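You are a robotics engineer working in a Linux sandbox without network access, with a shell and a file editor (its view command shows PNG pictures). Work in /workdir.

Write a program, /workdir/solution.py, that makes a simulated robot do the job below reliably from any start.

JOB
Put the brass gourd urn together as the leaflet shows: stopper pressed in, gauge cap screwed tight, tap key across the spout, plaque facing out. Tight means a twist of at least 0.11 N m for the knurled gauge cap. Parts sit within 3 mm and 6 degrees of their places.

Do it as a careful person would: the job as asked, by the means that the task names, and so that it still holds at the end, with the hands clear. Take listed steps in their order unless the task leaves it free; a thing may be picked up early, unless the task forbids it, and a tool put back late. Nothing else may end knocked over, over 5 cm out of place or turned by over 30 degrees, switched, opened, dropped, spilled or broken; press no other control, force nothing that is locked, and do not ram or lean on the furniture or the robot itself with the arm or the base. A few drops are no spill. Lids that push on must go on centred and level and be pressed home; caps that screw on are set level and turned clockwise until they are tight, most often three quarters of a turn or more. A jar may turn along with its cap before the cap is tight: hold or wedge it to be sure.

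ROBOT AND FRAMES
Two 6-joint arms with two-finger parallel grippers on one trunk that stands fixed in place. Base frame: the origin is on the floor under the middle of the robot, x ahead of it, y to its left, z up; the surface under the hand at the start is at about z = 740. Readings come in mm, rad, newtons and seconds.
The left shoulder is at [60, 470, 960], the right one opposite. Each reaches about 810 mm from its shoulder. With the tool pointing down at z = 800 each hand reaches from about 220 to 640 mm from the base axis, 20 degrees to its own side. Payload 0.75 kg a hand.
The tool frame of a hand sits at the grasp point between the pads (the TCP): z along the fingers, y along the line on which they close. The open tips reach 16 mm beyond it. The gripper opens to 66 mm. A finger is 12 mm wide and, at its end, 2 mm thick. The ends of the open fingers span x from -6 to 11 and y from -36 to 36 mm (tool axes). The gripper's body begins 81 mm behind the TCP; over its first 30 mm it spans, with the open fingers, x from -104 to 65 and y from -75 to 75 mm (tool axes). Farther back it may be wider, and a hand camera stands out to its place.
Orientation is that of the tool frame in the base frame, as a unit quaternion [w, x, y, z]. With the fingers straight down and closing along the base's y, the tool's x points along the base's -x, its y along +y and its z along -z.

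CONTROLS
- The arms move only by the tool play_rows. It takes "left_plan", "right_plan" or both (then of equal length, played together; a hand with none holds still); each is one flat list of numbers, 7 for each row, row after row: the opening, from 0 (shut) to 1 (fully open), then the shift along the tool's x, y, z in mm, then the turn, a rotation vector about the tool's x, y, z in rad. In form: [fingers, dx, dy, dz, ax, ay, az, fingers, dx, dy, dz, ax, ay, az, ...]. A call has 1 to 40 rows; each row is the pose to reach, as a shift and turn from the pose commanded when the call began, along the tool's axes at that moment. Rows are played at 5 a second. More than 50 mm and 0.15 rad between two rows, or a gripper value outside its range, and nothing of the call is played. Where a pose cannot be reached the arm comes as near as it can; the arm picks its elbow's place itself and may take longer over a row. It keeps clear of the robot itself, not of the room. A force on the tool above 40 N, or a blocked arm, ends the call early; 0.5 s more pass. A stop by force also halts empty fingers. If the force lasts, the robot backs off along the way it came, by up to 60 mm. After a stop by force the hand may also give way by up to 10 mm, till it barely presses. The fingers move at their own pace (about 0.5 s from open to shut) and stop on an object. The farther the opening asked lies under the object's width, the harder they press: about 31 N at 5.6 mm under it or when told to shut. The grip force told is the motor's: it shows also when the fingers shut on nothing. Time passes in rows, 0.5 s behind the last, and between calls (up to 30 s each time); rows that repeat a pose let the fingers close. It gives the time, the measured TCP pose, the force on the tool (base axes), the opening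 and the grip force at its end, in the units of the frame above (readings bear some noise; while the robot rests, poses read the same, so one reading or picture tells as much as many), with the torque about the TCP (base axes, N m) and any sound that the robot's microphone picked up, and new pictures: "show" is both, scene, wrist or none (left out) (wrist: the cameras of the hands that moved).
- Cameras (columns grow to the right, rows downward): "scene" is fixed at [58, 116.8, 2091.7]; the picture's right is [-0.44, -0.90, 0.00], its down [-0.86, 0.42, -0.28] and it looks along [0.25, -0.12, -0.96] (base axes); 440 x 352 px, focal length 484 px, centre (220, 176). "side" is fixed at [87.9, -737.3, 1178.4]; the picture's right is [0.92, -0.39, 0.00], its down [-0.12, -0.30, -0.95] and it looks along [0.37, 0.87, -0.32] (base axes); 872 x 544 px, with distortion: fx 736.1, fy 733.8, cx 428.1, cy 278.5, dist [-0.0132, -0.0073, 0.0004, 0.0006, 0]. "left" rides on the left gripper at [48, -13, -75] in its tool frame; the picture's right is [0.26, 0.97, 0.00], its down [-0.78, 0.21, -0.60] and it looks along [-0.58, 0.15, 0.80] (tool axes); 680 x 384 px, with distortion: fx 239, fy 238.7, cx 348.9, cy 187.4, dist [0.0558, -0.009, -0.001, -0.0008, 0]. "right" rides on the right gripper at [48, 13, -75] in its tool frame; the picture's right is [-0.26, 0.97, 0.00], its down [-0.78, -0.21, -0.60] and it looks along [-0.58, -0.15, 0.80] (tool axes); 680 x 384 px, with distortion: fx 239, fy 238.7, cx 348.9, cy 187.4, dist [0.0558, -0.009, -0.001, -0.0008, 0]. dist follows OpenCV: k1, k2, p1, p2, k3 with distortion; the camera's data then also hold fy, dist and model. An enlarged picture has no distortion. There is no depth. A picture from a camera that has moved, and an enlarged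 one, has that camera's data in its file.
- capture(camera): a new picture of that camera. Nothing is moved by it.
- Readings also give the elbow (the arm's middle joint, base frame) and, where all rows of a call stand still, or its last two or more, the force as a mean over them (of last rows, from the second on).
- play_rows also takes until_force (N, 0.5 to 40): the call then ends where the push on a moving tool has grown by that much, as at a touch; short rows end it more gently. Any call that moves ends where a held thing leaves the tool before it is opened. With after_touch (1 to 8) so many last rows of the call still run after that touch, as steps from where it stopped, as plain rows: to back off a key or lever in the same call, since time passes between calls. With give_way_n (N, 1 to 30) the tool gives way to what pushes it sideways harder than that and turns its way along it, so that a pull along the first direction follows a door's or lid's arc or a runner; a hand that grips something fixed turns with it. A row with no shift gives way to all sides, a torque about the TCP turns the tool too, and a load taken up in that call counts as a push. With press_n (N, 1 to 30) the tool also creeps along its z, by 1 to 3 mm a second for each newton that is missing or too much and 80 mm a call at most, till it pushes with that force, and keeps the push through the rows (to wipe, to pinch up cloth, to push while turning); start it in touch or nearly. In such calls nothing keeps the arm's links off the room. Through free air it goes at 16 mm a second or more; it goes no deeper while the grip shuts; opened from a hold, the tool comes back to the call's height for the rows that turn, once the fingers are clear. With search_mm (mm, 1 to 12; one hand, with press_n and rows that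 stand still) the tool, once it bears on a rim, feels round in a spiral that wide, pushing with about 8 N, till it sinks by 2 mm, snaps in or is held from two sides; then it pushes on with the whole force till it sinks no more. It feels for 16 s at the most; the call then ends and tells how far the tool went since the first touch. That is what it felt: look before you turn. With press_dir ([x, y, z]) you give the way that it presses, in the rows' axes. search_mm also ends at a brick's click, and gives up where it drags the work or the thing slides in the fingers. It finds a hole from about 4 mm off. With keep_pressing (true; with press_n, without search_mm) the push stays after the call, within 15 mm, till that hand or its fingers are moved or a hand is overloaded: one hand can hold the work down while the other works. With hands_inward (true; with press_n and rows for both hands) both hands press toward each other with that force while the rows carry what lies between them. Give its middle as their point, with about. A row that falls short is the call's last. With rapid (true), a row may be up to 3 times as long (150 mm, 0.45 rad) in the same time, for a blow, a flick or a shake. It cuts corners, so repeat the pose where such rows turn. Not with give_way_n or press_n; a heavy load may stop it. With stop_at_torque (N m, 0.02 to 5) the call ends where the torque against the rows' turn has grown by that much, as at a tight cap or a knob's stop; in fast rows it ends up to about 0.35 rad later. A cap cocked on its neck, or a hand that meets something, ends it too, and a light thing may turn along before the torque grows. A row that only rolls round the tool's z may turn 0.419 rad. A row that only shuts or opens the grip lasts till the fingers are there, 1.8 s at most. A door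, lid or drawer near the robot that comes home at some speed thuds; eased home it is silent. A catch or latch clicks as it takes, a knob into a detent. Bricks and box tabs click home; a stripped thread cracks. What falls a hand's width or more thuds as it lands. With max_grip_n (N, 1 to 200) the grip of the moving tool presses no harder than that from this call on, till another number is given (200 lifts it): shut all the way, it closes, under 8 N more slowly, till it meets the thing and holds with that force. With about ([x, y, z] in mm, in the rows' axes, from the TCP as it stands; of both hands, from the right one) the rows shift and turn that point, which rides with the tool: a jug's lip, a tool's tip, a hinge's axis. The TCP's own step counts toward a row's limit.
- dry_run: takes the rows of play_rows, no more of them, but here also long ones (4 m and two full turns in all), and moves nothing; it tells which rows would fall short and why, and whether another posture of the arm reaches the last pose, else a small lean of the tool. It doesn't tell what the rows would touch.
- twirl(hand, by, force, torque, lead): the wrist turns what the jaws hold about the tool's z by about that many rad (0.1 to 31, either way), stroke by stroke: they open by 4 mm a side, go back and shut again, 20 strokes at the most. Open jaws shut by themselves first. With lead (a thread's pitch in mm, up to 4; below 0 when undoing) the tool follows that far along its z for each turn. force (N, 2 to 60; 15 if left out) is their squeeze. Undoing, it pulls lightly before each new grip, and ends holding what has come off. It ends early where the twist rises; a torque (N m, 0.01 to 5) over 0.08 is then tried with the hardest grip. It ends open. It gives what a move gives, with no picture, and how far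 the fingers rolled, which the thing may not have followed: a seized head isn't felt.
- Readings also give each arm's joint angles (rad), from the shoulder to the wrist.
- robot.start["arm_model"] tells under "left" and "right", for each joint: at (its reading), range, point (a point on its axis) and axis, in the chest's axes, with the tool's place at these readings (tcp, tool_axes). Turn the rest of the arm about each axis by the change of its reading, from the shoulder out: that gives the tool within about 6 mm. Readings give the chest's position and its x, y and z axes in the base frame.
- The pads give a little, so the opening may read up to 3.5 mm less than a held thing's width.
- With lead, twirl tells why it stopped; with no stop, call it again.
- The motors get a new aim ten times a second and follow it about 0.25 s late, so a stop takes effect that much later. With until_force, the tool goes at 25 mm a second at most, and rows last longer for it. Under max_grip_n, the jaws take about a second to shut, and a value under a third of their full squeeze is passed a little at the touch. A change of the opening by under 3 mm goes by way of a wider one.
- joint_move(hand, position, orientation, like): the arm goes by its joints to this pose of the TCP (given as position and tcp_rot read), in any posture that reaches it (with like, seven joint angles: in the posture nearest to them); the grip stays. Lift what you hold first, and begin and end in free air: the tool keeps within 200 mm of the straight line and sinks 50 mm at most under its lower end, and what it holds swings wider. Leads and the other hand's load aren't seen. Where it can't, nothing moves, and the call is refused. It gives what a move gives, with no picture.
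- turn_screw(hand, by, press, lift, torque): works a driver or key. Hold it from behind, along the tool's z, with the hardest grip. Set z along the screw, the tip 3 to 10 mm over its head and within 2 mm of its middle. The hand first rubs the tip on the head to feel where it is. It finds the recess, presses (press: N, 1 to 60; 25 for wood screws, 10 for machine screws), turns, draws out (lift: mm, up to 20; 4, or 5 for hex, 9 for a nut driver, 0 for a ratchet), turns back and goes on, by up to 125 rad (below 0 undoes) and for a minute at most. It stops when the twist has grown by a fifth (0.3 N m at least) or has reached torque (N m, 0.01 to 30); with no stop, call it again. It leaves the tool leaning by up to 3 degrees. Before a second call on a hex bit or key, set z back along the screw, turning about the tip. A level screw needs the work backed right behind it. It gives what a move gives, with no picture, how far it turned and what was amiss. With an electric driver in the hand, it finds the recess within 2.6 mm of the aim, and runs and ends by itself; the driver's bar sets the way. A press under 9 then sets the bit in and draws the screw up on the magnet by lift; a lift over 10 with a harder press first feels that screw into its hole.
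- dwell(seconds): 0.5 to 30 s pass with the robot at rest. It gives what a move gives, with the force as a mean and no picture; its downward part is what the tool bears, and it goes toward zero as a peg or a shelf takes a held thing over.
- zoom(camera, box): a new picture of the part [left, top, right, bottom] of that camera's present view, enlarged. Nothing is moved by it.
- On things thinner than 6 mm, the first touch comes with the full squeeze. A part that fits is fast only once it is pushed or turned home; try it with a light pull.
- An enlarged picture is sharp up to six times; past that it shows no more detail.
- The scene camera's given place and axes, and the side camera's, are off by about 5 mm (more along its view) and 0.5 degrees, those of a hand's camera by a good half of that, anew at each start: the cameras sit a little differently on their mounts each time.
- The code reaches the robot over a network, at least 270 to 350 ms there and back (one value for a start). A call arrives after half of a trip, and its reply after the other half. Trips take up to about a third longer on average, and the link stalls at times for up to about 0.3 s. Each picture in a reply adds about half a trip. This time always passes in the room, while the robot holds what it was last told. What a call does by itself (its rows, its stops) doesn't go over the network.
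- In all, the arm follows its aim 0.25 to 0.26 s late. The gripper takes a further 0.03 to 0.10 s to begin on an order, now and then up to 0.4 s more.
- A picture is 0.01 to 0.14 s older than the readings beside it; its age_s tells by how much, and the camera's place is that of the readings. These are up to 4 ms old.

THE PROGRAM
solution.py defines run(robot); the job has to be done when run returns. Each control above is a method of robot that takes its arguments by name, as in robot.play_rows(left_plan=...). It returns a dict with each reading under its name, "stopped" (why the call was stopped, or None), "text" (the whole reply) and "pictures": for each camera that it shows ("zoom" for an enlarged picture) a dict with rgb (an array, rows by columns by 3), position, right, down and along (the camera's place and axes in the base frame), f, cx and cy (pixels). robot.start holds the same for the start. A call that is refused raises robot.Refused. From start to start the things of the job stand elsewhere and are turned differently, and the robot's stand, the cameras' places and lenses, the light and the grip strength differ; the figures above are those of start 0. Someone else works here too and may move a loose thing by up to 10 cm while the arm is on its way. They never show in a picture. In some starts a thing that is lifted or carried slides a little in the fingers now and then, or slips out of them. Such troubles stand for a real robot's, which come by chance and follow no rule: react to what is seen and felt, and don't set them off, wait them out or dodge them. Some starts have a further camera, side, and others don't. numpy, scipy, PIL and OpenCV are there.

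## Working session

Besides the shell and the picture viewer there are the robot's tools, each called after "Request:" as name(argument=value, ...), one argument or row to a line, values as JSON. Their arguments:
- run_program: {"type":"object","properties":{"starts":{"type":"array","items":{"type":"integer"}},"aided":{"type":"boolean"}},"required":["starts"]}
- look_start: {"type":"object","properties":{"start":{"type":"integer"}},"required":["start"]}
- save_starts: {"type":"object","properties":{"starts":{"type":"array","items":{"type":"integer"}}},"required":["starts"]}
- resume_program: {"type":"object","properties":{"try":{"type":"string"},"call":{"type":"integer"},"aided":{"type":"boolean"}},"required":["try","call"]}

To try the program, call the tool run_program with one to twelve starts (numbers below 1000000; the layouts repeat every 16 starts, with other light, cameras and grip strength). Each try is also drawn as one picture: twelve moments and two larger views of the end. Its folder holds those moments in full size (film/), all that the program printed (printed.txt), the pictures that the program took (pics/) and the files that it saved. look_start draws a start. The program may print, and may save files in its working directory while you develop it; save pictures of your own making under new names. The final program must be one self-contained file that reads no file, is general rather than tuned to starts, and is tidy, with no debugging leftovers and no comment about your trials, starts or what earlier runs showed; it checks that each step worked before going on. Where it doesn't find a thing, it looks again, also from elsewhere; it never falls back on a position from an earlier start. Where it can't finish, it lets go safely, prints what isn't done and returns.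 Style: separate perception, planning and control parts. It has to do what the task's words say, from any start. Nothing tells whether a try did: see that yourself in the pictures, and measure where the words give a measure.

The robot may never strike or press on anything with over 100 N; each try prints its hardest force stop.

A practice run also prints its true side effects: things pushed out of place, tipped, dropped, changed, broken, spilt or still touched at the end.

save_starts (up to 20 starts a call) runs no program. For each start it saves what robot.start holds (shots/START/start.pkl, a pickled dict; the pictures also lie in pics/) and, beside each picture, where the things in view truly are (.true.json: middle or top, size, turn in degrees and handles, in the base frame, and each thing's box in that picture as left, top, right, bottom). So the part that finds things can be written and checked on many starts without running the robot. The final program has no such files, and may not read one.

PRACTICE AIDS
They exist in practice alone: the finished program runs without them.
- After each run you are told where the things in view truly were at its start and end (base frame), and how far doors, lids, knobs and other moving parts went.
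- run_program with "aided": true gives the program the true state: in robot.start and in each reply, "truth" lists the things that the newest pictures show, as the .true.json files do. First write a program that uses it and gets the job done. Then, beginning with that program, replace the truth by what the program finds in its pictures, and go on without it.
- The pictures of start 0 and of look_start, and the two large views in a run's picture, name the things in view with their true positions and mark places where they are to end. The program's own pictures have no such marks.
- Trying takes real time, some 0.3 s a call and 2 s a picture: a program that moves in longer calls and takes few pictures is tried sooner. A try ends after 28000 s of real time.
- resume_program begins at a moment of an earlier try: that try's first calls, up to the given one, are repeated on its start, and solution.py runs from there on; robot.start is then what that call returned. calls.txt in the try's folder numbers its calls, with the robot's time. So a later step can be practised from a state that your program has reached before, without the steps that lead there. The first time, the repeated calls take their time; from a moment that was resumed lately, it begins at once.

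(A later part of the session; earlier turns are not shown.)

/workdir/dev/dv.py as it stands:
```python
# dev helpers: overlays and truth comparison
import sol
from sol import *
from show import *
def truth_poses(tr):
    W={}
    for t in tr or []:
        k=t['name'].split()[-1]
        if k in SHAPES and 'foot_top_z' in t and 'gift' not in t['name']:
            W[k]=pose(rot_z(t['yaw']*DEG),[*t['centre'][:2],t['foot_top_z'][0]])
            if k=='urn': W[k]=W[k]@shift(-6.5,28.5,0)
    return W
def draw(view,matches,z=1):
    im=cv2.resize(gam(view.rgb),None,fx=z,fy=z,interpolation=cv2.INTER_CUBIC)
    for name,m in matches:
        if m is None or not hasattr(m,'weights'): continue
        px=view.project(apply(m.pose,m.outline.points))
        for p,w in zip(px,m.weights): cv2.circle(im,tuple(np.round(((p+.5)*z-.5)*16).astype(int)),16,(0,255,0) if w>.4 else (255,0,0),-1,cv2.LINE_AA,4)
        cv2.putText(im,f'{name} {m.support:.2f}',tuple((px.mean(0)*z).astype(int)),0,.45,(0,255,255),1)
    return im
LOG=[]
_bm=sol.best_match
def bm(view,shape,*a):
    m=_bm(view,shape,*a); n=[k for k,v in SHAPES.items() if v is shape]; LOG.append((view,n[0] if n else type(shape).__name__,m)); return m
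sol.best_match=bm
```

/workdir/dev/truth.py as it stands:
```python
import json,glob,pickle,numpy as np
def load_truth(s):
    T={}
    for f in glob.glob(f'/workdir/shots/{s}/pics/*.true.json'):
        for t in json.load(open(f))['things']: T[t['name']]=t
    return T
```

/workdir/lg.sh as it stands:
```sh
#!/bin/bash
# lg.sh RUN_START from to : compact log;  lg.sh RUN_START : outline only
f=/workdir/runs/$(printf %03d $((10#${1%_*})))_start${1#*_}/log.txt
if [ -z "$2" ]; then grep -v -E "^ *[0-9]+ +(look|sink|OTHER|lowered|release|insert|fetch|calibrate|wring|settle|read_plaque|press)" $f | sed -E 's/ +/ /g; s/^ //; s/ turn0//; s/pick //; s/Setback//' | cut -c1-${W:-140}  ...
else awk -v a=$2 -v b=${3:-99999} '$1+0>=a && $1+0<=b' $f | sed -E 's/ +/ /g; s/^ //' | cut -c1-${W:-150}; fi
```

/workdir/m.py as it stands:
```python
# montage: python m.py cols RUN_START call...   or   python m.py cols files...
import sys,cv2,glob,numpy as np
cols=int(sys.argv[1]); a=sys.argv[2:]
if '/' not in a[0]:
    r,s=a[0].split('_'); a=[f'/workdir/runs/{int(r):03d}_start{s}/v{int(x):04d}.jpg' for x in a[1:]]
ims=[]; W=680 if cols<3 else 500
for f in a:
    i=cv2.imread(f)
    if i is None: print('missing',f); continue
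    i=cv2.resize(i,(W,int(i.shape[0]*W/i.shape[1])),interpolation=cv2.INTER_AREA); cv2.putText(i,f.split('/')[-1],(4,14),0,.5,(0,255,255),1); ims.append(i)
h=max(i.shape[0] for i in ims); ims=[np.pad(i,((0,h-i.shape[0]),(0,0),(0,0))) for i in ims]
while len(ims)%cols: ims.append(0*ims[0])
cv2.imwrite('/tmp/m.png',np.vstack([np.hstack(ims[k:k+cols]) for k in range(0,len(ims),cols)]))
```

```bash
cd /workdir; cat dev/tp4.py; cat dev/tp1.py | head -40
```

```text
from tp1 import *
def sim(s,verbose=True):
    E,W=world(s); P=Planner(E); T=Towing(E); t=time.time(); out=[]; urn=E.things['urn']; parts=list(PARTS.values())
    for k,part in enumerate(parts):
        group=parts[k:] if part.seat[:2,3].any() else [part]
        for _ in range(5):
            t1=time.time(); r=T.plan(group)
            if not r: break
            h,path=r; out.append(f'[TOW {tag(h)} z{h.grip.height} {wrap(heading(path[-1])-heading(path[0]))/DEG:.0f} n{len(path)} {path[-1][:2,3]-T.home[:2]} {time.time()-t1:.0f}s]')
            urn.put(E.table,path[-1],np.zeros(6))
        poses=P.poses(); h=P.transfer(part,poses[part.name],urn.pose@part.seat,poses); txt=tag(h)
        if h.quality<WORKABLE:
            q,f,spot=P.detour(part); txt+=f'(relay {q:.2f})'
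        out.append(txt); E.things[part.name].put(urn,urn.pose@part.seat,np.zeros(6))
        if part.name=='cap':
            st=P.stroke(P.poses()); out.append(f'{st.turn/DEG:.0f}')
            urn.put(E.table,urn.pose@spin(-12*DEG),np.zeros(6))
    print(f'L{s}',*out,f'{time.time()-t:.0f}s',flush=True)
if __name__=='__main__':
    for s in map(int,sys.argv[1:]): sim(s)
from dv import *
from feas import layout
from truth import load_truth
import time
np.set_printoptions(suppress=True,precision=1,linewidth=200)
def world(s):
    class R: start=pickle.load(open(f'/workdir/shots/{s}/start.pkl','rb'))
    E=Eyes(R); W=layout(s); T=load_truth(s)
    t=T.get('gourd urn leaflet')
    W['leaflet']=pose(rot_z((t['yaw']+90)*DEG),(*t['centre'][:2],740))@shift(-76,0,0) if t else shift(W['stand'][0,3]+380,W['stand'][1,3]-50,740)
    for n,X in W.items(): E.things[n].put(E.table,X,np.zeros(6)); E.things[n].known=True
    for h,st in HOLDERS.items():
        for n in st: E.things[n].hand_to(E.things[h])
    for h in E.hands.values(): h.read(h.kinematics.solve(rest_pose(h)))
    x0,y0=W['stand'][:2,3]
    E.clutter=np.array([(x0+x,y0+y,752) for x in range(20,320,5) for y in range(215,280,5)],float)
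    pts=np.vstack([t.cloud() for t in E.known()]); E.ground=pts[pts[:,2]<748,:2]
    return E,W
def tag(h):
    return f"{h.hand.name[0]}{h.quality:.2f}/t{np.arccos(-h.grasp[2,2])/DEG:.0f}".replace('0.','.') if h.hand else 'NONE'
def sketch(W,k=.5,extra=()):
    im=np.full((int(600*k),int(700*k),3),255,np.uint8)
    for n,T in list(W.items())+list(extra):
        p=apply(T,SHAPES[n].cloud); im[np.clip(((800-p[:,0])*k).astype(int),0,im.shape[0]-1),np.clip(((380-p[:,1])*k).astype(int),0,im.shape[1]-1)]=(0,0,0) if W[n] is T else (0,0,255)
    return im
if __name__=='__main__':
  ims=[]
  for s in range(16):
    E,W=world(s); im=sketch(W,.45); cv2.putText(im,f'L{s}',(3,260),0,.5,(255,0,0)); ims.append(np.pad(im,((1,1),(1,1),(0,0))))
  cv2.imwrite('/tmp/m.png',np.vstack([np.hstack(ims[k:k+4]) for k in range(0,16,4)]))
```

```bash
cd /workdir && (timeout 500 python -u dev/tp4.py 0 1 2 3 4 5 6 7 > /tmp/a.txt &  timeout 500 python -u dev/tp4.py 8 9 10 11 12 13 14 15 > /tmp/b.txt; wait); cat /tmp/a.txt /tmp/b.txt | cut -c1-260
```

```text
L0 l.92/t32 l1.00/t28 l1.00/t28 r.91/t38 r.91/t38 [TOW l.99/t56 z59 30 n5 [-26.4  -5.1] 8s] l.87/t23 r1.00/t28 r1.00/t28 -120 l.85/t28 13s
L1 l.93/t32 l1.00/t28 l1.00/t28 r.82/t49 l.97/t32 [TOW r.94/t28 z51 -45 n9 [-36.8 -24.8] 13s] r.87/t23 r1.00/t28 r.97/t32 -50 l1.00/t28 18s
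L2 l.97/t32 l1.00/t28 l1.00/t28 r.85/t45 l1.00/t28 r1.00/t28 r1.00/t28 r1.00/t28 -50 l.49/t53 6s
L3 r1.00/t28 l.91/t38 r1.00/t28 r1.00/t28 r1.00/t28 r1.00/t28 r1.00/t28 r1.00/t28 -120 l.54/t28 8s
L4 l1.00/t28 l1.00/t28 l1.00/t28 r.91/t38 r.91/t38 [TOW r.98/t28 z109 -45 n9 [-36.8 -24.8] 47s] l.87/t23 r1.00/t28 l.52/t49 -120 l1.00/t28 54s
L5 l.82/t49 l.85/t45 l.89/t38 r.89/t38 r.91/t38 r1.00/t28 r1.00/t28 r1.00/t28 -90 l.58/t28 5s
L6 l.97/t32 l1.00/t28 l1.00/t28 r.82/t49 r.82/t49 [TOW r.97/t28 z109 -30 n5 [-26.9  -0.5] 9s] l.96/t28 r1.00/t28 r1.00/t28 -110 l.85/t45 15s
L7 l.78/t53 l.85/t45 r.86/t38 r.82/t49 r.82/t45 r.96/t32 r1.00/t28 r1.00/t28 -100 l.94/t28 3s
L8 l.91/t38 l.97/t32 l1.00/t28 r1.00/t28 r1.00/t28 [TOW r.99/t28 z109 15 n3 [13.   3.9] 6s] r1.00/t28 r1.00/t28 r1.00/t28 -80 l.63/t28 12s
L9 l.97/t28 l1.00/t28 l1.00/t28 l.82/t45 l1.00/t28 [TOW l.99/t56 z59 30 n5 [-24.8 -10.5] 6s] l.87/t23 l1.00/t28 l1.00/t28 -120 l.93/t32 10s
L10 r.83/t45 r1.00/t28 r1.00/t28 r1.00/t28 r.99/t28 r1.00/t28 r1.00/t28 r1.00/t28 -120 l.58/t28 7s
L11 l.91/t38 l.97/t28 l1.00/t28 r.97/t32 r.97/t32 [TOW l.95/t42 z59 30 n5 [-26.  -7.] 7s] l.87/t23 r1.00/t28 r1.00/t28 -120 l1.00/t28 13s
L12 l1.00/t28 l1.00/t28 l1.00/t28 NONE(relay 0.67) l.90/t38 l1.00/t28 r.91/t38 r.91/t38 -80 l.79/t49 7s
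L13 l.97/t32 l1.00/t28 l1.00/t28 r.97/t32 r.86/t38 l1.00/t28 r1.00/t28 r1.00/t28 -120 l.47/t53 8s
L14 l1.00/t28 l1.00/t28 l1.00/t28 r.92/t32 r.96/t32 [TOW l.99/t28 z109 0 n3 [  0.7 -40. ] 5s] l.68/t58 l.91/t38 l.95/t32 -120 NONE(relay 0.94) 16s
L15 l.97/t32 l1.00/t28 l1.00/t28 r.69/t63 l.97/t32 l1.00/t28 r1.00/t28 r1.00/t28 -100 l.78/t53 6s
```

Request:
run_program(
  starts=[17,28,22,25],
  aided=true,
)

```text
start 17: the program ran to its end; ended at 1326 s after 763 calls; force stops 0; side effects: none; picture: runs/042_start17/film.png
truly, at the start (base frame, mm): brass gourd urn middle [519.0, 11.0, 814.0], turned 0.0 degrees; riser stem middle [394.0, 199.0, 822.0], turned 70.0 degrees; herb basket middle [593.0, 170.0, 767.0], turned -38.0 degrees; spreader disc middle [308.0, 134.0, 748.0], turned -61.0 degrees; brass dome middle [544.0, -189.0, 792.0], turned 31.0 degrees; tap key middle [334.0, -125.0, 767.0], turned -90.0 degrees; sight tube middle [334.0, -225.0, 789.0], turned 90.0 degrees; red tea plaque middle [334.0, 60.0, 766.0], turned -90.0 degrees; brass stopper middle [375.0, -31.0, 759.0], turned -172.0 degrees; knurled gauge cap middle [437.0, -207.0, 758.0], turned 135.0 degrees; yellow packet middle [374.0, 305.0, 749.0], turned -86.0 degrees; green packet middle [459.0, 305.0, 749.0], turned -90.0 degrees; blue packet middle [544.0, 305.0, 749.0], turned -94.0 degrees; red gift box right front ear middle [389.0, 404.0, 741.0], turned to -0.0 degrees (shut 90.0, open 0.0); red gift box right side middle [484.0, 404.0, 741.0], turned to 0.0 degrees (shut 90.0, open 0.0); orange tin middle [629.0, 310.0, 749.0], turned -90.0 degrees
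truly, at the end (base frame, mm): brass gourd urn middle [450.0, -33.0, 814.0], turned -44.0 degrees; riser stem middle [466.0, -9.0, 852.0], turned -27.0 degrees; herb basket middle [466.0, -9.0, 882.0], turned -63.0 degrees; spreader disc middle [466.0, -10.0, 918.0], turned 179.0 degrees; brass dome middle [466.0, -8.0, 928.0], turned 36.0 degrees; tap key middle [398.0, -79.0, 807.0], turned -43.0 degrees; sight tube middle [535.0, -75.0, 835.0], turned -166.0 degrees; red tea plaque middle [366.0, -11.0, 774.0], turned -90.0 degrees; brass stopper middle [466.0, -8.0, 990.0], turned 105.0 degrees; knurled gauge cap middle [534.0, -75.0, 869.0], turned 133.0 degrees; red gift box right front ear middle [389.0, 404.0, 741.0], turned to -0.0 degrees (shut 90.0, open 0.0); red gift box inner wall middle [335.0, 530.0, 741.0], turned to -0.0 degrees (shut 90.0, open 0.0); red gift box wall top middle [363.0, 530.0, 741.0], turned to -0.0 degrees (shut 90.0, open 0.0); yellow packet middle [374.0, 305.0, 749.0], turned -86.0 degrees; red gift box front wall middle [391.0, 530.0, 741.0], turned to -0.0 degrees (shut 90.0, open 0.0); red gift box right side middle [484.0, 404.0, 741.0], turned to 0.0 degrees (shut 90.0, open 0.0)
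truly, parts that move: red gift box right front ear turns from 90 (shut) to 0 (open) degrees: -0 at the start, -0 to -0 on the way, -0 at the end; red gift box right side turns from 90 (shut) to 0 (open) degrees: 0 at the start, 0 to 0 on the way, 0 at the end; red gift box inner wall turns from 90 (shut) to 0 (open) degrees: -0 at the start, -0 to -0 on the way, -0 at the end; red gift box wall top turns from 90 (shut) to 0 (open) degrees: -0 at the start, -0 to -0 on the way, -0 at the end; red gift box front wall turns from 90 (shut) to 0 (open) degrees: -0 at the start, -0 to -0 on the way, -0 at the end; red gift box right back ear turns from 90 (shut) to 0 (open) degrees: 0 at the start, 0 to 0 on the way, 0 at the end; red gift box right lid wing turns from 90 (shut) to 0 (open) degrees: 0 at the start, 0 to 0 on the way, 0 at the end
The urn is put together.

start 28: the program ran to its end; ended at 1360 s after 752 calls; force stops 0; side effects: none; picture: runs/042_start28/film.png
truly, at the start (base frame, mm): brass gourd urn middle [487.0, 113.0, 814.0], turned -87.0 degrees; riser stem middle [547.0, 314.0, 822.0], turned -135.0 degrees; herb basket middle [322.0, 83.0, 767.0], turned -102.0 degrees; spreader disc middle [457.0, 287.0, 748.0], turned 33.0 degrees; brass dome middle [590.0, -100.0, 792.0], turned 85.0 degrees; tap key middle [334.0, -25.0, 767.0], turned -90.0 degrees; sight tube middle [334.0, -125.0, 789.0], turned 90.0 degrees; red tea plaque middle [334.0, 160.0, 766.0], turned -90.0 degrees; brass stopper middle [451.0, -105.0, 759.0], turned -2.0 degrees; knurled gauge cap middle [402.0, -42.0, 758.0], turned -4.0 degrees; yellow packet middle [374.0, 405.0, 749.0], turned -86.0 degrees
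truly, at the end (base frame, mm): brass gourd urn middle [486.0, 110.0, 814.0], turned -90.0 degrees; riser stem middle [515.0, 115.0, 852.0], turned 147.0 degrees; herb basket middle [516.0, 115.0, 882.0], turned -144.0 degrees; spreader disc middle [516.0, 115.0, 918.0], turned 75.0 degrees; brass dome middle [515.0, 116.0, 928.0], turned 36.0 degrees; tap key middle [416.0, 115.0, 807.0], turned -90.0 degrees; sight tube middle [514.0, 21.0, 835.0], turned 168.0 degrees; red tea plaque middle [443.0, 186.0, 774.0], turned -135.0 degrees; brass stopper middle [515.0, 116.0, 990.0], turned 39.0 degrees; knurled gauge cap middle [514.0, 20.0, 869.0], turned -104.0 degrees; yellow packet middle [374.0, 405.0, 749.0], turned -86.0 degrees; red gift box right front ear middle [389.0, 504.0, 741.0], turned to -0.0 degrees (shut 90.0, open 0.0); green packet middle [459.0, 405.0, 749.0], turned -90.0 degrees; red gift box inner wall middle [335.0, 630.0, 741.0], turned to -0.0 degrees (shut 90.0, open 0.0); red gift box wall top middle [363.0, 630.0, 741.0], turned to -0.0 degrees (shut 90.0, open 0.0); red gift box right side middle [484.0, 504.0, 741.0], turned to 0.0 degrees (shut 90.0, open 0.0)
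truly, parts that move: red gift box right front ear turns from 90 (shut) to 0 (open) degrees: -0 at the start, -0 to -0 on the way, -0 at the end; red gift box inner wall turns from 90 (shut) to 0 (open) degrees: -0 at the start, -0 to -0 on the way, -0 at the end; red gift box right side turns from 90 (shut) to 0 (open) degrees: 0 at the start, 0 to 0 on the way, 0 at the end; red gift box wall top turns from 90 (shut) to 0 (open) degrees: -0 at the start, -0 to -0 on the way, -0 at the end; red gift box right back ear turns from 90 (shut) to 0 (open) degrees: 0 at the start, 0 to 0 on the way, 0 at the end
Setback: stopped in row 8 (left hand): the held thing left the tool; the commanded pose is now the measured one
Setback: the plaque is not where it should be
Setback: the plaque is not where it should be
The urn is put together.

start 22: the program ran to its end; ended at 1176 s after 657 calls; force stops 0; side effects: none; picture: runs/042_start22/film.png
truly, at the start (base frame, mm): brass gourd urn middle [482.0, 35.0, 814.0], turned -74.0 degrees; riser stem middle [539.0, 245.0, 822.0], turned 163.0 degrees; herb basket middle [450.0, 274.0, 767.0], turned -3.0 degrees; spreader disc middle [347.0, 257.0, 748.0], turned 177.0 degrees; brass dome middle [614.0, -176.0, 792.0], turned 166.0 degrees; tap key middle [334.0, -75.0, 767.0], turned -90.0 degrees; sight tube middle [334.0, -175.0, 789.0], turned 90.0 degrees; red tea plaque middle [334.0, 110.0, 766.0], turned -90.0 degrees; brass stopper middle [492.0, -139.0, 759.0], turned 32.0 degrees; knurled gauge cap middle [463.0, -213.0, 758.0], turned 138.0 degrees; yellow packet middle [374.0, 355.0, 749.0], turned -86.0 degrees; green packet middle [459.0, 355.0, 749.0], turned -90.0 degrees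; blue packet middle [544.0, 355.0, 749.0], turned -94.0 degrees; red gift box right front ear middle [389.0, 454.0, 741.0], turned to -0.0 degrees (shut 90.0, open 0.0)
truly, at the end (base frame, mm): brass gourd urn middle [468.0, 48.0, 814.0], turned -97.0 degrees; riser stem middle [498.0, 49.0, 852.0], turned 77.0 degrees; herb basket middle [497.0, 49.0, 882.0], turned -70.0 degrees; spreader disc middle [499.0, 48.0, 918.0], turned 131.0 degrees; brass dome middle [498.0, 50.0, 928.0], turned 108.0 degrees; tap key middle [400.0, 62.0, 807.0], turned -97.0 degrees; sight tube middle [486.0, -45.0, 835.0], turned 102.0 degrees; red tea plaque middle [436.0, 128.0, 774.0], turned -142.0 degrees; brass stopper middle [498.0, 50.0, 990.0], turned 44.0 degrees; knurled gauge cap middle [485.0, -45.0, 869.0], turned 133.0 degrees; yellow packet middle [374.0, 355.0, 749.0], turned -86.0 degrees; red gift box right front ear middle [389.0, 454.0, 741.0], turned to -0.0 degrees (shut 90.0, open 0.0); red gift box inner wall middle [335.0, 580.0, 741.0], turned to -0.0 degrees (shut 90.0, open 0.0); red gift box wall top middle [363.0, 580.0, 741.0], turned to -0.0 degrees (shut 90.0, open 0.0); red gift box front wall middle [391.0, 580.0, 741.0], turned to -0.0 degrees (shut 90.0, open 0.0); green packet middle [459.0, 355.0, 749.0], turned -90.0 degrees
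truly, parts that move: red gift box right front ear turns from 90 (shut) to 0 (open) degrees: -0 at the start, -0 to -0 on the way, -0 at the end; red gift box inner wall turns from 90 (shut) to 0 (open) degrees: -0 at the start, -0 to -0 on the way, -0 at the end; red gift box wall top turns from 90 (shut) to 0 (open) degrees: -0 at the start, -0 to -0 on the way, -0 at the end; red gift box front wall turns from 90 (shut) to 0 (open) degrees: -0 at the start, -0 to -0 on the way, -0 at the end; red gift box right side turns from 90 (shut) to 0 (open) degrees: 0 at the start, 0 to 0 on the way, 0 at the end; red gift box right back ear turns from 90 (shut) to 0 (open) degrees: 0 at the start, 0 to 0 on the way, 0 at the end
The urn is put together.

start 25: the program ran to its end; ended at 1074 s after 619 calls; force stops 0; side effects: none; picture: runs/042_start25/film.png
truly, at the start (base frame, mm): brass gourd urn middle [520.0, 113.0, 814.0], turned -172.0 degrees; riser stem middle [612.0, 298.0, 822.0], turned 108.0 degrees; herb basket middle [486.0, 293.0, 767.0], turned 7.0 degrees; spreader disc middle [386.0, 367.0, 748.0], turned 164.0 degrees; brass dome middle [524.0, -76.0, 792.0], turned -171.0 degrees; tap key middle [334.0, 25.0, 767.0], turned -90.0 degrees; sight tube middle [334.0, -75.0, 789.0], turned 90.0 degrees; red tea plaque middle [334.0, 210.0, 766.0], turned -90.0 degrees; brass stopper middle [345.0, 90.0, 759.0], turned 77.0 degrees; knurled gauge cap middle [286.0, 111.0, 758.0], turned 106.0 degrees; green packet middle [459.0, 455.0, 749.0], turned -90.0 degrees; yellow packet middle [374.0, 455.0, 749.0], turned -86.0 degrees; blue packet middle [544.0, 455.0, 749.0], turned -94.0 degrees; orange tin middle [629.0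, 460.0, 749.0], turned -90.0 degrees; red gift box right front ear middle [389.0, 554.0, 741.0], turned to -0.0 degrees (shut 90.0, open 0.0); red gift box right side middle [484.0, 554.0, 741.0], turned to 0.0 degrees (shut 90.0, open 0.0)
truly, at the end (base frame, mm): brass gourd urn middle [472.0, 87.0, 814.0], turned -143.0 degrees; riser stem middle [496.0, 68.0, 852.0], turned 85.0 degrees; herb basket middle [496.0, 68.0, 882.0], turned -51.0 degrees; spreader disc middle [496.0, 68.0, 918.0], turned 121.0 degrees; brass dome middle [495.0, 68.0, 928.0], turned -88.0 degrees; tap key middle [435.0, 145.0, 807.0], turned -143.0 degrees; sight tube middle [419.0, 9.0, 835.0], turned 117.0 degrees; red tea plaque middle [509.0, 166.0, 774.0], turned 173.0 degrees; brass stopper middle [495.0, 68.0, 990.0], turned 63.0 degrees; knurled gauge cap middle [418.0, 10.0, 869.0], turned 84.0 degrees; yellow packet middle [374.0, 455.0, 749.0], turned -86.0 degrees; red gift box right front ear middle [389.0, 554.0, 741.0], turned to -0.0 degrees (shut 90.0, open 0.0); green packet middle [459.0, 455.0, 749.0], turned -90.0 degrees; red gift box right side middle [484.0, 554.0, 741.0], turned to 0.0 degrees (shut 90.0, open 0.0); blue packet middle [544.0, 455.0, 749.0], turned -94.0 degrees; red gift box inner wall middle [335.0, 680.0, 741.0], turned to -0.0 degrees (shut 90.0, open 0.0)
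truly, parts that move: red gift box right front ear turns from 90 (shut) to 0 (open) degrees: -0 at the start, -0 to -0 on the way, -0 at the end; red gift box right side turns from 90 (shut) to 0 (open) degrees: 0 at the start, 0 to 0 on the way, 0 at the end; red gift box inner wall turns from 90 (shut) to 0 (open) degrees: -0 at the start, -0 to -0 on the way, -0 at the end; red gift box right back ear turns from 90 (shut) to 0 (open) degrees: 0 at the start, 0 to 0 on the way, 0 at the end; red gift box right lid wing turns from 90 (shut) to 0 (open) degrees: 0 at the start, 0 to 0 on the way, 0 at the end
The urn is put together.
```

```bash
cd /workdir; for s in 17 28 22 25; do ./lg.sh 42_$s; echo; done
```

```text
4 survey|30 stem left q0.91 tilt32|94 DONE stem seat[-0.6 -0.7 0.8][0 0] e[-0.9 0.5 1.3]|94 basket left q1.00 tilt28|162 DONE basket seat[0.1 -1.3 0.2][0 0] e[-0.5 1.3 0.7]|162 disc left q1.00 tilt28|203 DONE disc seat[0.7 -2.1 0.3][0 0] e[-0.9 0.7 0.9]|203 dome right q0.82 tilt49|256 DONE dome seat[0.3 -0. 0.2][0 0] e[-0.6 1. 0.2]|256 stopper left q0.97 tilt32|290 EXTRA {'heard': 'snap'}|295 DONE stopper seat[-0.5 0.4 0.7][0 0] e[-1.1 0.4 0.1]|297 plaque turned round|297 tow plan turn -45 to [506.3 45.7] -44 51|297 tow right q0.98 tilt28|324 survey|340 find urn True [513.1 31. 740.] -1 0.84 0.78 0.60 0.82 0.69|340 above leaflet.91 urn.73 rack.82 stand.83 cap.84 key.78 tube.60 plaque.82 Shape.69|340 tow plan turn -15 to [498.8 -6.9] -16 59|340 tow right q0.99 tilt42|361 survey|377 find urn True [500.7 -13.5 740.] -13 0.84 0.79 0.60 0.85 0.69|377 above leaflet.91 urn.72 rack.82 stand.83 cap.84 key.79 tube.60 plaque.85 Shape.69|377 tow plan turn -30 to [477. -0.8] -43 59|377 tow right q0.99 tilt56|397 survey|413 find urn True [467.5 -3.8 740.] -43 0.82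 0.80 0.66 0.85 0.67|413 above leaflet.91 urn.71 rack.82 stand.82 cap.82 key.80 tube.66 plaque.85 Shape.67|413 key right q0.87 tilt23|454 DONE key seat[0.2 -0. 0.3][-1 0 0] e[-1.6 -0.5 0.4]|454 tube right q1.00 tilt28|503 DONE tube seat[-0.1 0.5 -0.1][0 0] e[-0.6 -0.3 0.]|503 cap right q1.00 tilt28|547 screw_cap|727 DONE cap seat[0.1 0. 0.5][0 0] e[0.2 -0.1 0.1]|727 plaque left q1.00 tilt28|761 DONE plaque seat[-0.7 1.9 -0.8][0 0 -1] e[0.9 2. -2.2]|761 leave|763 end sim 1325.4 real 1603 setbacks 0 left []

4 survey|26 stem left q1.00 tilt28|95 DONE stem seat[0.2 0.6 0.4][0 0] e[1. 0.3 0.9]|95 basket left q1.00 tilt28|112 STOPPED stopped in row 8 (left hand): the held thing left the tool; the commanded pose is now the measured one|112 !! Stopped('stopped in row 8 (left hand): the held thing left the tool; the commanded pose is now the measured one')|112 free_hands|115 survey|130 above leaflet.66 urn.76 dome.88 rack.93 stand.68 disc.81 stopper.79 cap.94 key.85 tube.76 plaque.55!|130 search basket|130 identify basket|132 weigh 22 s0.81 l0 h0 | 21 s0.81 l0 h0 | 7 s0.56 l172 h123 | -2 s0.42 l90 h-152 [337.1 86.9 767.5] true ([327.0, 85.0, 767.0], 0)|136 weigh 43 s0.81 l0 h0 | 43 s0.81 l0 h0 | 13 s0.56 l177 h-128 | 0 s0.52 l90 h-48 [337.1 86.7 767.5] true ([327.0, 85.0, 767.0], 0)|138 weigh 65 s0.82 l0 h0 | 65 s0.82 l0 h0 | 16 s0.49 l174 h-89 | -13 s0.23 l90 h-48 [336.9 86.5 767.5] true ([327.0, 85.0, 767.0], 0)|138 above basket.82|138 basket left q0.91 tilt28|193 DONE basket seat[0.9 1.2 0.1][0 1] e[-0.2 -0.6 0.6]|193 disc left q0.95 tilt28|232 DONE disc seat[1.4 1.6 0.2][0 0] e[1. -0.3 0.7]|232 detour 0.85 (array([300., 80.]), 'lean0')|232 dome right q0.90 tilt32|247 set_aside right|262 dome left q0.88 tilt38|318 DONE dome seat[1.3 -0.2 0.8][0 0] e[-0.2 -1.4 0.8]|318 stopper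 left q0.69 tilt38|345 EXTRA {'heard': 'snap'}|353 DONE stopper seat[1.4 -0.4 1.3][0 0] e[-0. -1.3 0.6]|353 key left q0.83 tilt28|386 DONE key seat[0.4 0.4 -0.][0 0 0] e[0.2 -0.9 0.2]|386 tube right q0.76 tilt38|436 DONE tube seat[-0.6 0.3 -0.4][0 0] e[0.1 -0.5 -0.3]|436 cap right q0.77 tilt38|480 screw_cap|626 DONE cap seat[-0. 0.1 -0.][0 0] e[0.1 0.1 -0.5]|626 plaque left q0.37 tilt58|648 put_down left|648 set_aside left|669 detour 0.44 (array([400., 240.]), 'lean0')|669 plaque left q0.58 tilt0|673 !! ('the plaque is not where it should be')|673 free_hands|675 survey|690 above leaflet.64 urn.73 rack.88 stand.80 plaque.44!|690 plaque left q0.44 tilt58|694 !! ('the plaque is not where it should be')|694 free_hands|696 survey|711 above leaflet.64 urn.76 rack.91 stand.80 plaque.40|711 search plaque|711 identify plaque|713 weigh 25 s0.98 l0 h0 | 25 s0.98 l0 h0 | 24 s0.98 l0 h0 | 2 s0.51 l0 h0 [556.4 262.6 761.9] true ([547.0, 261.0, 762.0], 0)|715 weigh 42 s0.84 l0 h0 | 41 s0.81 l0 h0 | 41 s0.81 l0 h0 | 2 s0.50 l0 h0 [557.4 262.5 761.9] true ([547.0, 261.0, 762.0], 0)|717 weigh 68 s0.89 l0 h0 | 66 s0.89 l0 h0 | 66 s0.89 l0 h0 | -12 s0.21 l0 h0 [555.6 264.1 761.9] true ([547.0, 261.0, 762.0], 0)|717 above plaque.89|717 plaque left q0.46 tilt53|750 DONE plaque seat[0.5 0.4 0.4][0 0 0] e[0.7 1.1 -0.9]|750 leave|752 end sim 1359.5 real 1625 setbacks 3 left []

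4 survey|31 stem left q0.96 tilt32|95 DONE stem seat[-0.6 0.7 0.6][1 0] e[-0.3 0.8 1.1]|95 basket left q1.00 tilt28|149 DONE basket seat[1.4 0.4 -0.1][0 0] e[-0.4 -0. 0.4]|149 disc left q1.00 tilt32|159 pinched disc 19.4|184 inspect disc|197 DONE disc seat[1.7 1.6 0.4][0 0] e[-0.4 0.1 0.9]|197 dome right q0.82 tilt49|263 DONE dome seat[0.5 0.6 0.3][0 0] e[-0.9 0.2 0.3]|263 stopper right q0.82 tilt49|301 EXTRA {'heard': 'snap'}|307 DONE stopper seat[-1. -0.1 0.9][0 0] e[-0.9 1.1 0.2]|311 tow plan turn -15 to [510.1 58.5] -90 59|311 tow left q0.98 tilt42|325 survey|342 find urn True [503.7 58.1 740.] -88 0.90 0.64 0.71 0.85 0.71|342 above leaflet.80 urn.75 rack.98 stand.69 cap.90 key.64 tube.71 plaque.85 Shape.71|342 key left q0.94 tilt28|383 DONE key seat[0.1 0.3 0.1][0 1 0] e[0.2 1. 0.2]|383 tube right q1.00 tilt28|430 DONE tube seat[0.1 0.5 -0.][0 0] e[-0.4 -0.2 -0.2]|430 cap right q1.00 tilt28|476 screw_cap|620 DONE cap seat[0.2 -0.1 0.3][0 0] e[-1.2 0.2 -0.2]|620 plaque left q0.48 tilt45|655 DONE plaque seat[-0.5 0.5 0.7][-1 0 -1] e[0.9 2. -0.7]|655 leave|657 end sim 1175.7 real 1462 setbacks 0 left []

4 survey|29 stem left q0.97 tilt28|92 DONE stem seat[0.6 -0.7 0.8][0 0] e[1. -0.2 1.3]|92 basket left q1.00 tilt28|153 DONE basket seat[-1.1 0.7 0.2][0 0] e[0.6 1. 0.7]|153 disc left q1.00 tilt28|187 DONE disc seat[-1.4 1.1 0.3][0 0] e[0.8 -0.3 0.8]|187 dome left q0.80 tilt45|245 DONE dome seat[0.2 -0. 0.2][0 0] e[0.7 -0.7 0.2]|245 stopper left q1.00 tilt28|261 pinched stopper 17.2|278 EXTRA {'heard': 'snap'}|283 DONE stopper seat[0.4 0.1 0.6][0 0] e[-0.1 -0.6 -0.1]|287 tow plan turn 30 to [510.9 76.4] -142 59|287 tow left q0.96 tilt42|306 survey|323 find urn True [507.1 77.8 740.] -141 0.68 0.81 0.70 0.83 0.66|323 above leaflet.90 urn.71 rack.91 stand.79 cap.68 key.81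 tube.70 plaque.83 Shape.66|323 key left q0.92 tilt23|357 DONE key seat[0.3 0.1 0.][-1 0 0] e[-0.7 0.2 0.1]|357 tube left q1.00 tilt16|405 DONE tube seat[0. 0.8 -0.4][0 0] e[0.6 -0.1 -0.6]|405 cap left q1.00 tilt28|449 screw_cap|576 DONE cap seat[0.2 0.2 0.1][0 0] e[-0.6 -0.8 -0.6]|576 plaque left q0.91 tilt28|617 DONE plaque seat[-0.2 1.5 -0.5][0 -1 0] e[-1.2 -0.1 -1.7]|617 leave|619 end sim 1074.0 real 1354 setbacks 0 left []
```

```bash
cd /workdir && ./lg.sh 42_28 626 718; ./lg.sh 42_17 297 325; ls runs/042_start28 | grep -E '^v06[4-9]' | tr '\n' ' '; sed -n '297,330p' runs/042_start17/calls.txt | cut -c1-200
```

```text
626 OTHER urn.64 dome.71 cap.66 dH0.0 seat[-0. 0.1 -0.][0 0] e[0.1 0.1 -0.5]
626 DONE cap seat[-0. 0.1 -0.][0 0] e[0.1 0.1 -0.5]
626 read_plaque
626 fetch plaque
626 pick plaque left q0.37 tilt58 turn0
631 look urn.61 rack.97 plaque.22 key.84 stand.98 dH1.5
632 OTHER rack.96 plaque- dH0.5
633 look Jaws.70 urn.66 rack.95 plaque.69! dH0.2
636 look urn.64 rack.95 plaque.71! stand.69 dH0.4
638 look urn.59 rack.94 plaque.71 stand.59 dH0.2
640 look urn.63 rack.75 plaque.36 stand.57 dH0.6
641 OTHER rack.96 plaque- dH0.2
642 look Jaws.62 urn.59 plaque.69! stand.48 dH0.1
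647 look urn.68 rack.96 plaque.58! stand.56 dH0.8 in[-10 1 -5] t57/0
648 OTHER plaque- dH0.0 in[-10 1 -5] t57/0
648 put_down left
648 set_aside left
651 look plaque.57 dH0.0 in[-10 1 -4] t57/1
658 settle [-1.1 -0.6 -1.1]
659 look plaque.56 dH0.0 in[-10 1 -4] t57/1
664 sink 14:-1.0 9:-1.2 8:-1.2 8:0.3
665 look plaque.58 dH0.0 in[-10 1 -4] t57/0
665 lowered 5.2
665 release left
668 look plaque.57 dH0.9
669 OTHER urn.64 dome.66 tube.97 plaque- cap.72 dH0.6
669 fetch plaque
669 detour 0.44 (array([400., 240.]), 'lean0')
669 pick plaque left q0.58 tilt0 turn0
671 look plaque.15 dH0.0
672 OTHER urn.66 dome.64 tube.96 plaque- cap.72 dH0.3
673 look Jaws.75 urn.69 plaque.31 dH1.0
673 !! Setback('the plaque is not where it should be')
673 free_hands
675 survey
690 above leaflet.64 urn.73 rack.88 stand.80 plaque.44!
690 read_plaque
690 fetch plaque
690 pick plaque left q0.44 tilt58 turn0
692 look plaque.37 dH0.0
693 OTHER urn.65 dome.69 tube.97 plaque- cap.72 dH0.5
694 look Jaws.72 urn.74 plaque.39 dH0.9
694 !! Setback('the plaque is not where it should be')
694 free_hands
696 survey
711 above leaflet.64 urn.76 rack.91 stand.80 plaque.40
711 search plaque
711 identify plaque
713 weigh 25 s0.98 l0 h0 | 25 s0.98 l0 h0 | 24 s0.98 l0 h0 | 2 s0.51 l0 h0 [556.4 262.6 761.9] true ([547.0, 261.0, 762.0], 0)
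715 weigh 42 s0.84 l0 h0 | 41 s0.81 l0 h0 | 41 s0.81 l0 h0 | 2 s0.50 l0 h0 [557.4 262.5 761.9] true ([547.0, 261.0, 762.0], 0)
717 weigh 68 s0.89 l0 h0 | 66 s0.89 l0 h0 | 66 s0.89 l0 h0 | -12 s0.21 l0 h0 [555.6 264.1 761.9] true ([547.0, 261.0, 762.0], 0)
717 above plaque.89
717 read_plaque
717 fetch plaque
717 pick plaque left q0.46 tilt53 turn0
297 plaque turned round
297 look plaque.87 stand.54 dH1.2
297 tow plan turn -45 to [506.3 45.7] -44 51
297 tow right q0.98 tilt28 turn0
302 look urn.58 dome.87 stand.56 dH0.6
303 OTHER urn.63 dome.75 dH1.4
307 look urn.56 dome.53 stand.54 dH0.1
312 look urn.55 dH0.3
324 survey
v0640.jpg v0641.jpg v0642.jpg v0647.jpg v0648.jpg v0651.jpg v0659.jpg v0665.jpg v0668.jpg v0669.jpg v0671.jpg v0672.jpg v0673.jpg v0690.jpg v0692.jpg v0693.jpg v0694.jpg 297 461.6 s zoom
298 483.6 s play_rows
299 489.5 s play_rows
300 490.7 s joint_move
301 495.6 s play_rows
302 496.0 s zoom
303 496.9 s zoom
304 499.0 s play_rows
305 500.3 s play_rows
306 501.6 s play_rows
307 502.0 s zoom
308 503.7 s play_rows
309 505.1 s play_rows
310 506.3 s play_rows
311 508.9 s play_rows
312 509.3 s zoom
313 511.0 s play_rows
314 512.2 s play_rows
315 513.5 s play_rows
316 515.2 s play_rows
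317 516.7 s play_rows
318 518.2 s play_rows
319 519.7 s play_rows
320 521.2 s play_rows
321 522.7 s play_rows
322 525.0 s play_rows
323 526.7 s play_rows
324 529.2 s play_rows
325 534.0 s play_rows
326 535.2 s joint_move
327 535.5 s capture
328 536.1 s zoom
329 536.8 s zoom
330 537.4 s zoom
```

```bash
cd /workdir && cat src/h_control.py
```

```text
# ======================================================================
# Control: bringing a soft arm with joint friction to an exact pose
# ======================================================================


class Stopped(Exception):
    """The robot ended a move early."""


def quaternion(T):
    turn = rot_vector(T[:3, :3])
    angle = np.linalg.norm(turn)
    return [float(np.cos(angle / 2)), *map(float, np.sin(angle / 2) * unit(turn))]


class Arm:
    """Each joint rests anywhere within a friction band about its sagged aim. The band's middle
    and half-width are learned from every move, and the aims are set ahead by them."""

    SAG = np.array([0, 3.0, 2.5, 35, 15, 60]) * 1e-3        # rad per N m
    BAND = np.array([4.8, 12, 9, 2.5, 3, 4.7]) * 1e-3       # rad
    SCATTER = np.array([1.2, 1.8, 4, 1.8, 3, 2]) * 1e-3     # rad, of the place where a joint comes to rest
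    STIFFNESS = np.array([43, 265, 227, 10.4, 37, 10.4])    # N m per rad
    TOUCH = 3.0                                             # N

    def __init__(self, robot, hand):
        self.robot, self.hand, self.kinematics = robot, hand, hand.kinematics
        self.aim = self.kinematics.tool(hand.q)
        self.jaw_aim = 1.0
        self.friction = np.column_stack([np.zeros(6), self.BAND])
        self.friction_cov = np.array([np.diag([4e-3, band / 4]) ** 2 for band in self.BAND])
        self.reply, self.heard = robot.start, ""

    def take(self, reply):
        self.reply = reply
        self.heard += reply.get("heard", "")
        self.hand.read(read_joints(reply, self.hand.name, self.kinematics))
        self.hand.opening = reply[self.hand.name + "_width"]

    def offset(self, q):
        return self.SAG * self.kinematics.weight_torques(q, self.hand.load) + self.friction[:, 0]

    def play(self, aims, **options):
        for first in range(0, len(aims), 40):
            batch, back = aims[first:first + 40], inverse(self.aim)
            plan = [float(x) for T in batch for x in (self.jaw_aim, *to_six(back @ T))]
            self.take(self.robot.play_rows(**{self.hand.name + "_plan": plan}, **options))
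            self.aim = batch[-1]
            if self.reply["stopped"]:
                self.aim = self.kinematics.tool(self.hand.q - self.offset(self.hand.q))
                raise Stopped(self.reply["stopped"])

    def drive(self, aims, touching=False, **options):
        """Plays the aims, with rows put in where a step is too long, and learns from a move in free air."""
        before, rows = self.hand.q, []
        for A, B in zip([self.aim] + aims, aims):
            step = to_six(inverse(A) @ B)
            count = int(max(np.linalg.norm(step[:3]) / 45, np.linalg.norm(step[3:]) / 0.14)) + 1
            rows += [between(A, B, k / count) for k in range(1, count)] + [B]
        self.play(rows, **options)
        if not touching:
            self.learn(before)

    def learn(self, before):
        q, aimed = self.hand.q, self.kinematics.solve(self.aim, slack=0.3)
        if aimed is None:
            return
        lag, moved = q - aimed - self.offset(q), q - before
        self.friction_cov[:, 0, 0] += (3e-4 + 1.5e-3 * min(np.abs(moved).max() / 0.2, 1)) ** 2
        for j, (cov, state) in enumerate(zip(self.friction_cov, self.friction)):
            dragged = abs(lag[j]) > state[1]
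            if dragged or 0.002 < abs(moved[j]) < 0.1:
                way = -np.sign(lag[j]) if dragged else np.sign(moved[j])
                row = np.array([1, -way])
                gain = cov @ row / (row @ cov @ row + self.SCATTER[j] ** 2)
                state += gain * (lag[j] + way * state[1])
                cov -= np.outer(gain, row @ cov)
        self.friction[:, 0] = np.clip(self.friction[:, 0], -0.016, 0.016)
        self.friction[:, 1] = np.clip(self.friction[:, 1], 0.5 * self.BAND, 1.5 * self.BAND)

    def reset_aim(self):
        """Makes the robot's own aim and the one kept here agree again. In free air only."""
        try:
            self.take(self.robot.joint_move(hand=self.hand.name, position=[float(x) for x in self.aim[:3, 3]],
                                            orientation=quaternion(self.aim)))
        except self.robot.Refused:
            pass

    def travel(self, stations, pace=1.0, force=np.zeros(3), **options):
        """Goes through the joint readings `stations`, straight in joint space, with a force (N) at the pads."""
        path = [self.hand.q]
        for goal in stations:
            start, steps = path[-1], np.linspace(0, 1, 6)
            poses = [self.kinematics.tool(start + (goal - start) * s) for s in steps]
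            moves = np.array([to_six(inverse(A) @ B) for A, B in zip(poses, poses[1:])])
            size = 5 * max(np.linalg.norm(moves[:, :3], axis=1).max() / 38,
                           np.linalg.norm(moves[:, 3:], axis=1).max() / 0.12, np.abs(goal - start).max() / 0.8)
            count = int(size / pace) + 1
            path += [start + (goal - start) * k / count for k in range(1, count + 1)]
        path.insert(-1, 0.25 * path[-2] + 0.75 * path[-1])
        aims, pull = [], np.zeros(6)
        for before, q in zip(path, path[1:]):
            pull = np.clip(pull + 3 * (q - before), -self.friction[:, 1], self.friction[:, 1])
            aims.append(self.kinematics.tool(q - self.offset(q) + pull + self.torques(PAD, force, q) / self.STIFFNESS))
        self.drive(aims + aims[-1:], **options)

    def slide(self, point, goal, step=5.0, touching=False, pushing=False):
        """Shifts the tool without a turn, so that `point` (tool's axes) goes straight to `goal`; tells whether it
        got most of the way. When `pushing`, it adds to the push that it already has."""
        before, q, aim, band = self.hand.q, self.hand.q, self.aim, self.friction[:, 1]
        start, aims, push = apply(self.hand.pose, point), [], np.zeros(6)
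        count = int(np.linalg.norm(goal - start) / step) + 2
        for k in range(1, count + 1):
            aimed = self.kinematics.solve(aim, slack=0.3)
            if aimed is None:
                break
            twists, here = self.kinematics.twists(q), apply(self.hand.pose_at(q), point)
            speeds = twists[:3] + np.cross(twists[3:].T, here).T
            per_shift = np.linalg.inv(self.kinematics.twists(aimed))[:, :3]
            lag, wanted, move = aimed + self.offset(q) - q, start + (goal - start) * k / count - here, np.zeros(3)
            if pushing and k == 1:
                push = lag - np.clip(lag, -band, band)
            for _ in range(200):
                pull = lag - push + per_shift @ move
                change = pull - np.clip(pull, -band, band)
                miss = wanted - speeds @ change
                if miss @ miss < 0.15 ** 2:
                    break
                move += 0.6 * miss
            q, aim = q + change, shift(*move) @ aim
            aims.append(aim)
        self.drive(aims, touching=True)
        went = (apply(self.hand.pose, point) - start) @ (goal - start) > 0.7 * np.sum((goal - start) ** 2)
        if not touching or went and not pushing:
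            self.learn(before)
        return went

    def sink(self, point, goal):
        """Slides down in short steps, until the point is at the goal or the tool is borne up."""
        stalls = 0
        for _ in range(int((apply(self.hand.pose, point) - goal)[2] / 9) + 4):
            height = (apply(self.hand.pose, point) - goal)[2]
            if height < 1.2 or stalls > 2 or stalls and self.borne(point) > self.TOUCH:
                break
            below = goal + (height - height / np.ceil(height / 9)) * UP
            stalls = 0 if self.slide(point, below, step=4, touching=True, pushing=stalls > 0) else stalls + 1

    def settle(self, point, goal, within=0.7, tries=7):
        """Slides until the point is at the goal, less exactly in height; gives what is left of the way."""
        miss = goal - apply(self.hand.pose, point)
        for attempt in range(tries):
            slack = 1 + 0.1 * attempt
            if np.linalg.norm(miss[:2]) < within * slack and abs(miss[2]) < 1.5 * slack:
                break
            self.slide(point, goal - 0.4 * np.clip(miss[2], -2.5, 2.5) * UP)
            miss = goal - apply(self.hand.pose, point)
        return miss

    def torques(self, point, force, q):
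        """What a force (N) at `point` comes to at the joints (N m)."""
        place = apply(self.kinematics.tool(q), point)
        return self.kinematics.twists(q).T @ np.append(force, np.cross(place, force)) / 1000

    def borne(self, point):
        """The upward force at `point`, by how far the joints give way beyond their friction."""
        q, aimed = self.hand.q, self.kinematics.solve(self.aim, slack=0.3)
        if aimed is None:
            return 0.0
        give = self.torques(point, UP, q) / self.STIFFNESS
        weights = give / (self.BAND ** 2 + self.SCATTER ** 2 + 4e-3 ** 2)
        return weights @ (q - aimed - self.offset(q) - np.sign(give) * self.friction[:, 1]) / (weights @ give)

    def bear(self, point, force, rows=6):
        """Goes over to bearing with the force (N) at `point` on what the tool touches."""
        q, ahead = self.hand.q, self.torques(point, force, self.hand.q) / self.STIFFNESS
        aim = self.kinematics.tool(q - self.offset(q) + ahead + np.clip(ahead, -self.friction[:, 1], self.friction[:, 1]))
        self.drive([between(self.aim, aim, min(k / rows, 1)) for k in range(1, rows + 2)], touching=True)

    def haul(self, poses):
        """Takes the tool through the poses against a drag, pulling the harder the more it falls behind."""
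        pull, last = 0.0, np.zeros(3)
        for A, B in zip(poses, poses[1:]):
            way, q = unit(apply(B, PAD) - apply(A, PAD)), self.hand.joints_for(B, slack=0.3)
            pull, last = pull if way @ last > 0.7 else 2.0, way
            for _ in range(5 if q is not None else 0):
                self.travel([q], 0.6, pull * way, touching=True)
                behind = (apply(B, PAD) - apply(self.hand.pose, PAD)) @ way
                give = 1000 * np.sum(self.torques(PAD, way, q) ** 2 / self.STIFFNESS)
                pull = np.clip(pull + 0.7 * behind / give, 0, 14)
                if behind < 8:
                    break
            else:
                break
        self.bear(PAD, np.zeros(3))

    def twist(self):
        """The torque (N m) about the upright with which a gripped thing resists a clockwise turn."""
        along = self.hand.pose[:3, 2]
        return np.dot(self.reply[self.hand.name + "_moment"], along) / along[2]

    def wait(self):
        self.take(self.robot.dwell(seconds=0.6))

    def jaws(self, opening, force=200):
        self.jaw_aim = float(np.clip(opening / FULL_OPENING, 0, 1))
        self.play([self.aim] * 3, max_grip_n=force)
        return self.hand.opening
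```

```bash
cd /workdir && python m.py 3 42_28 631 633 638 640 647 651 665 668 671
```

```text
(no output)
```

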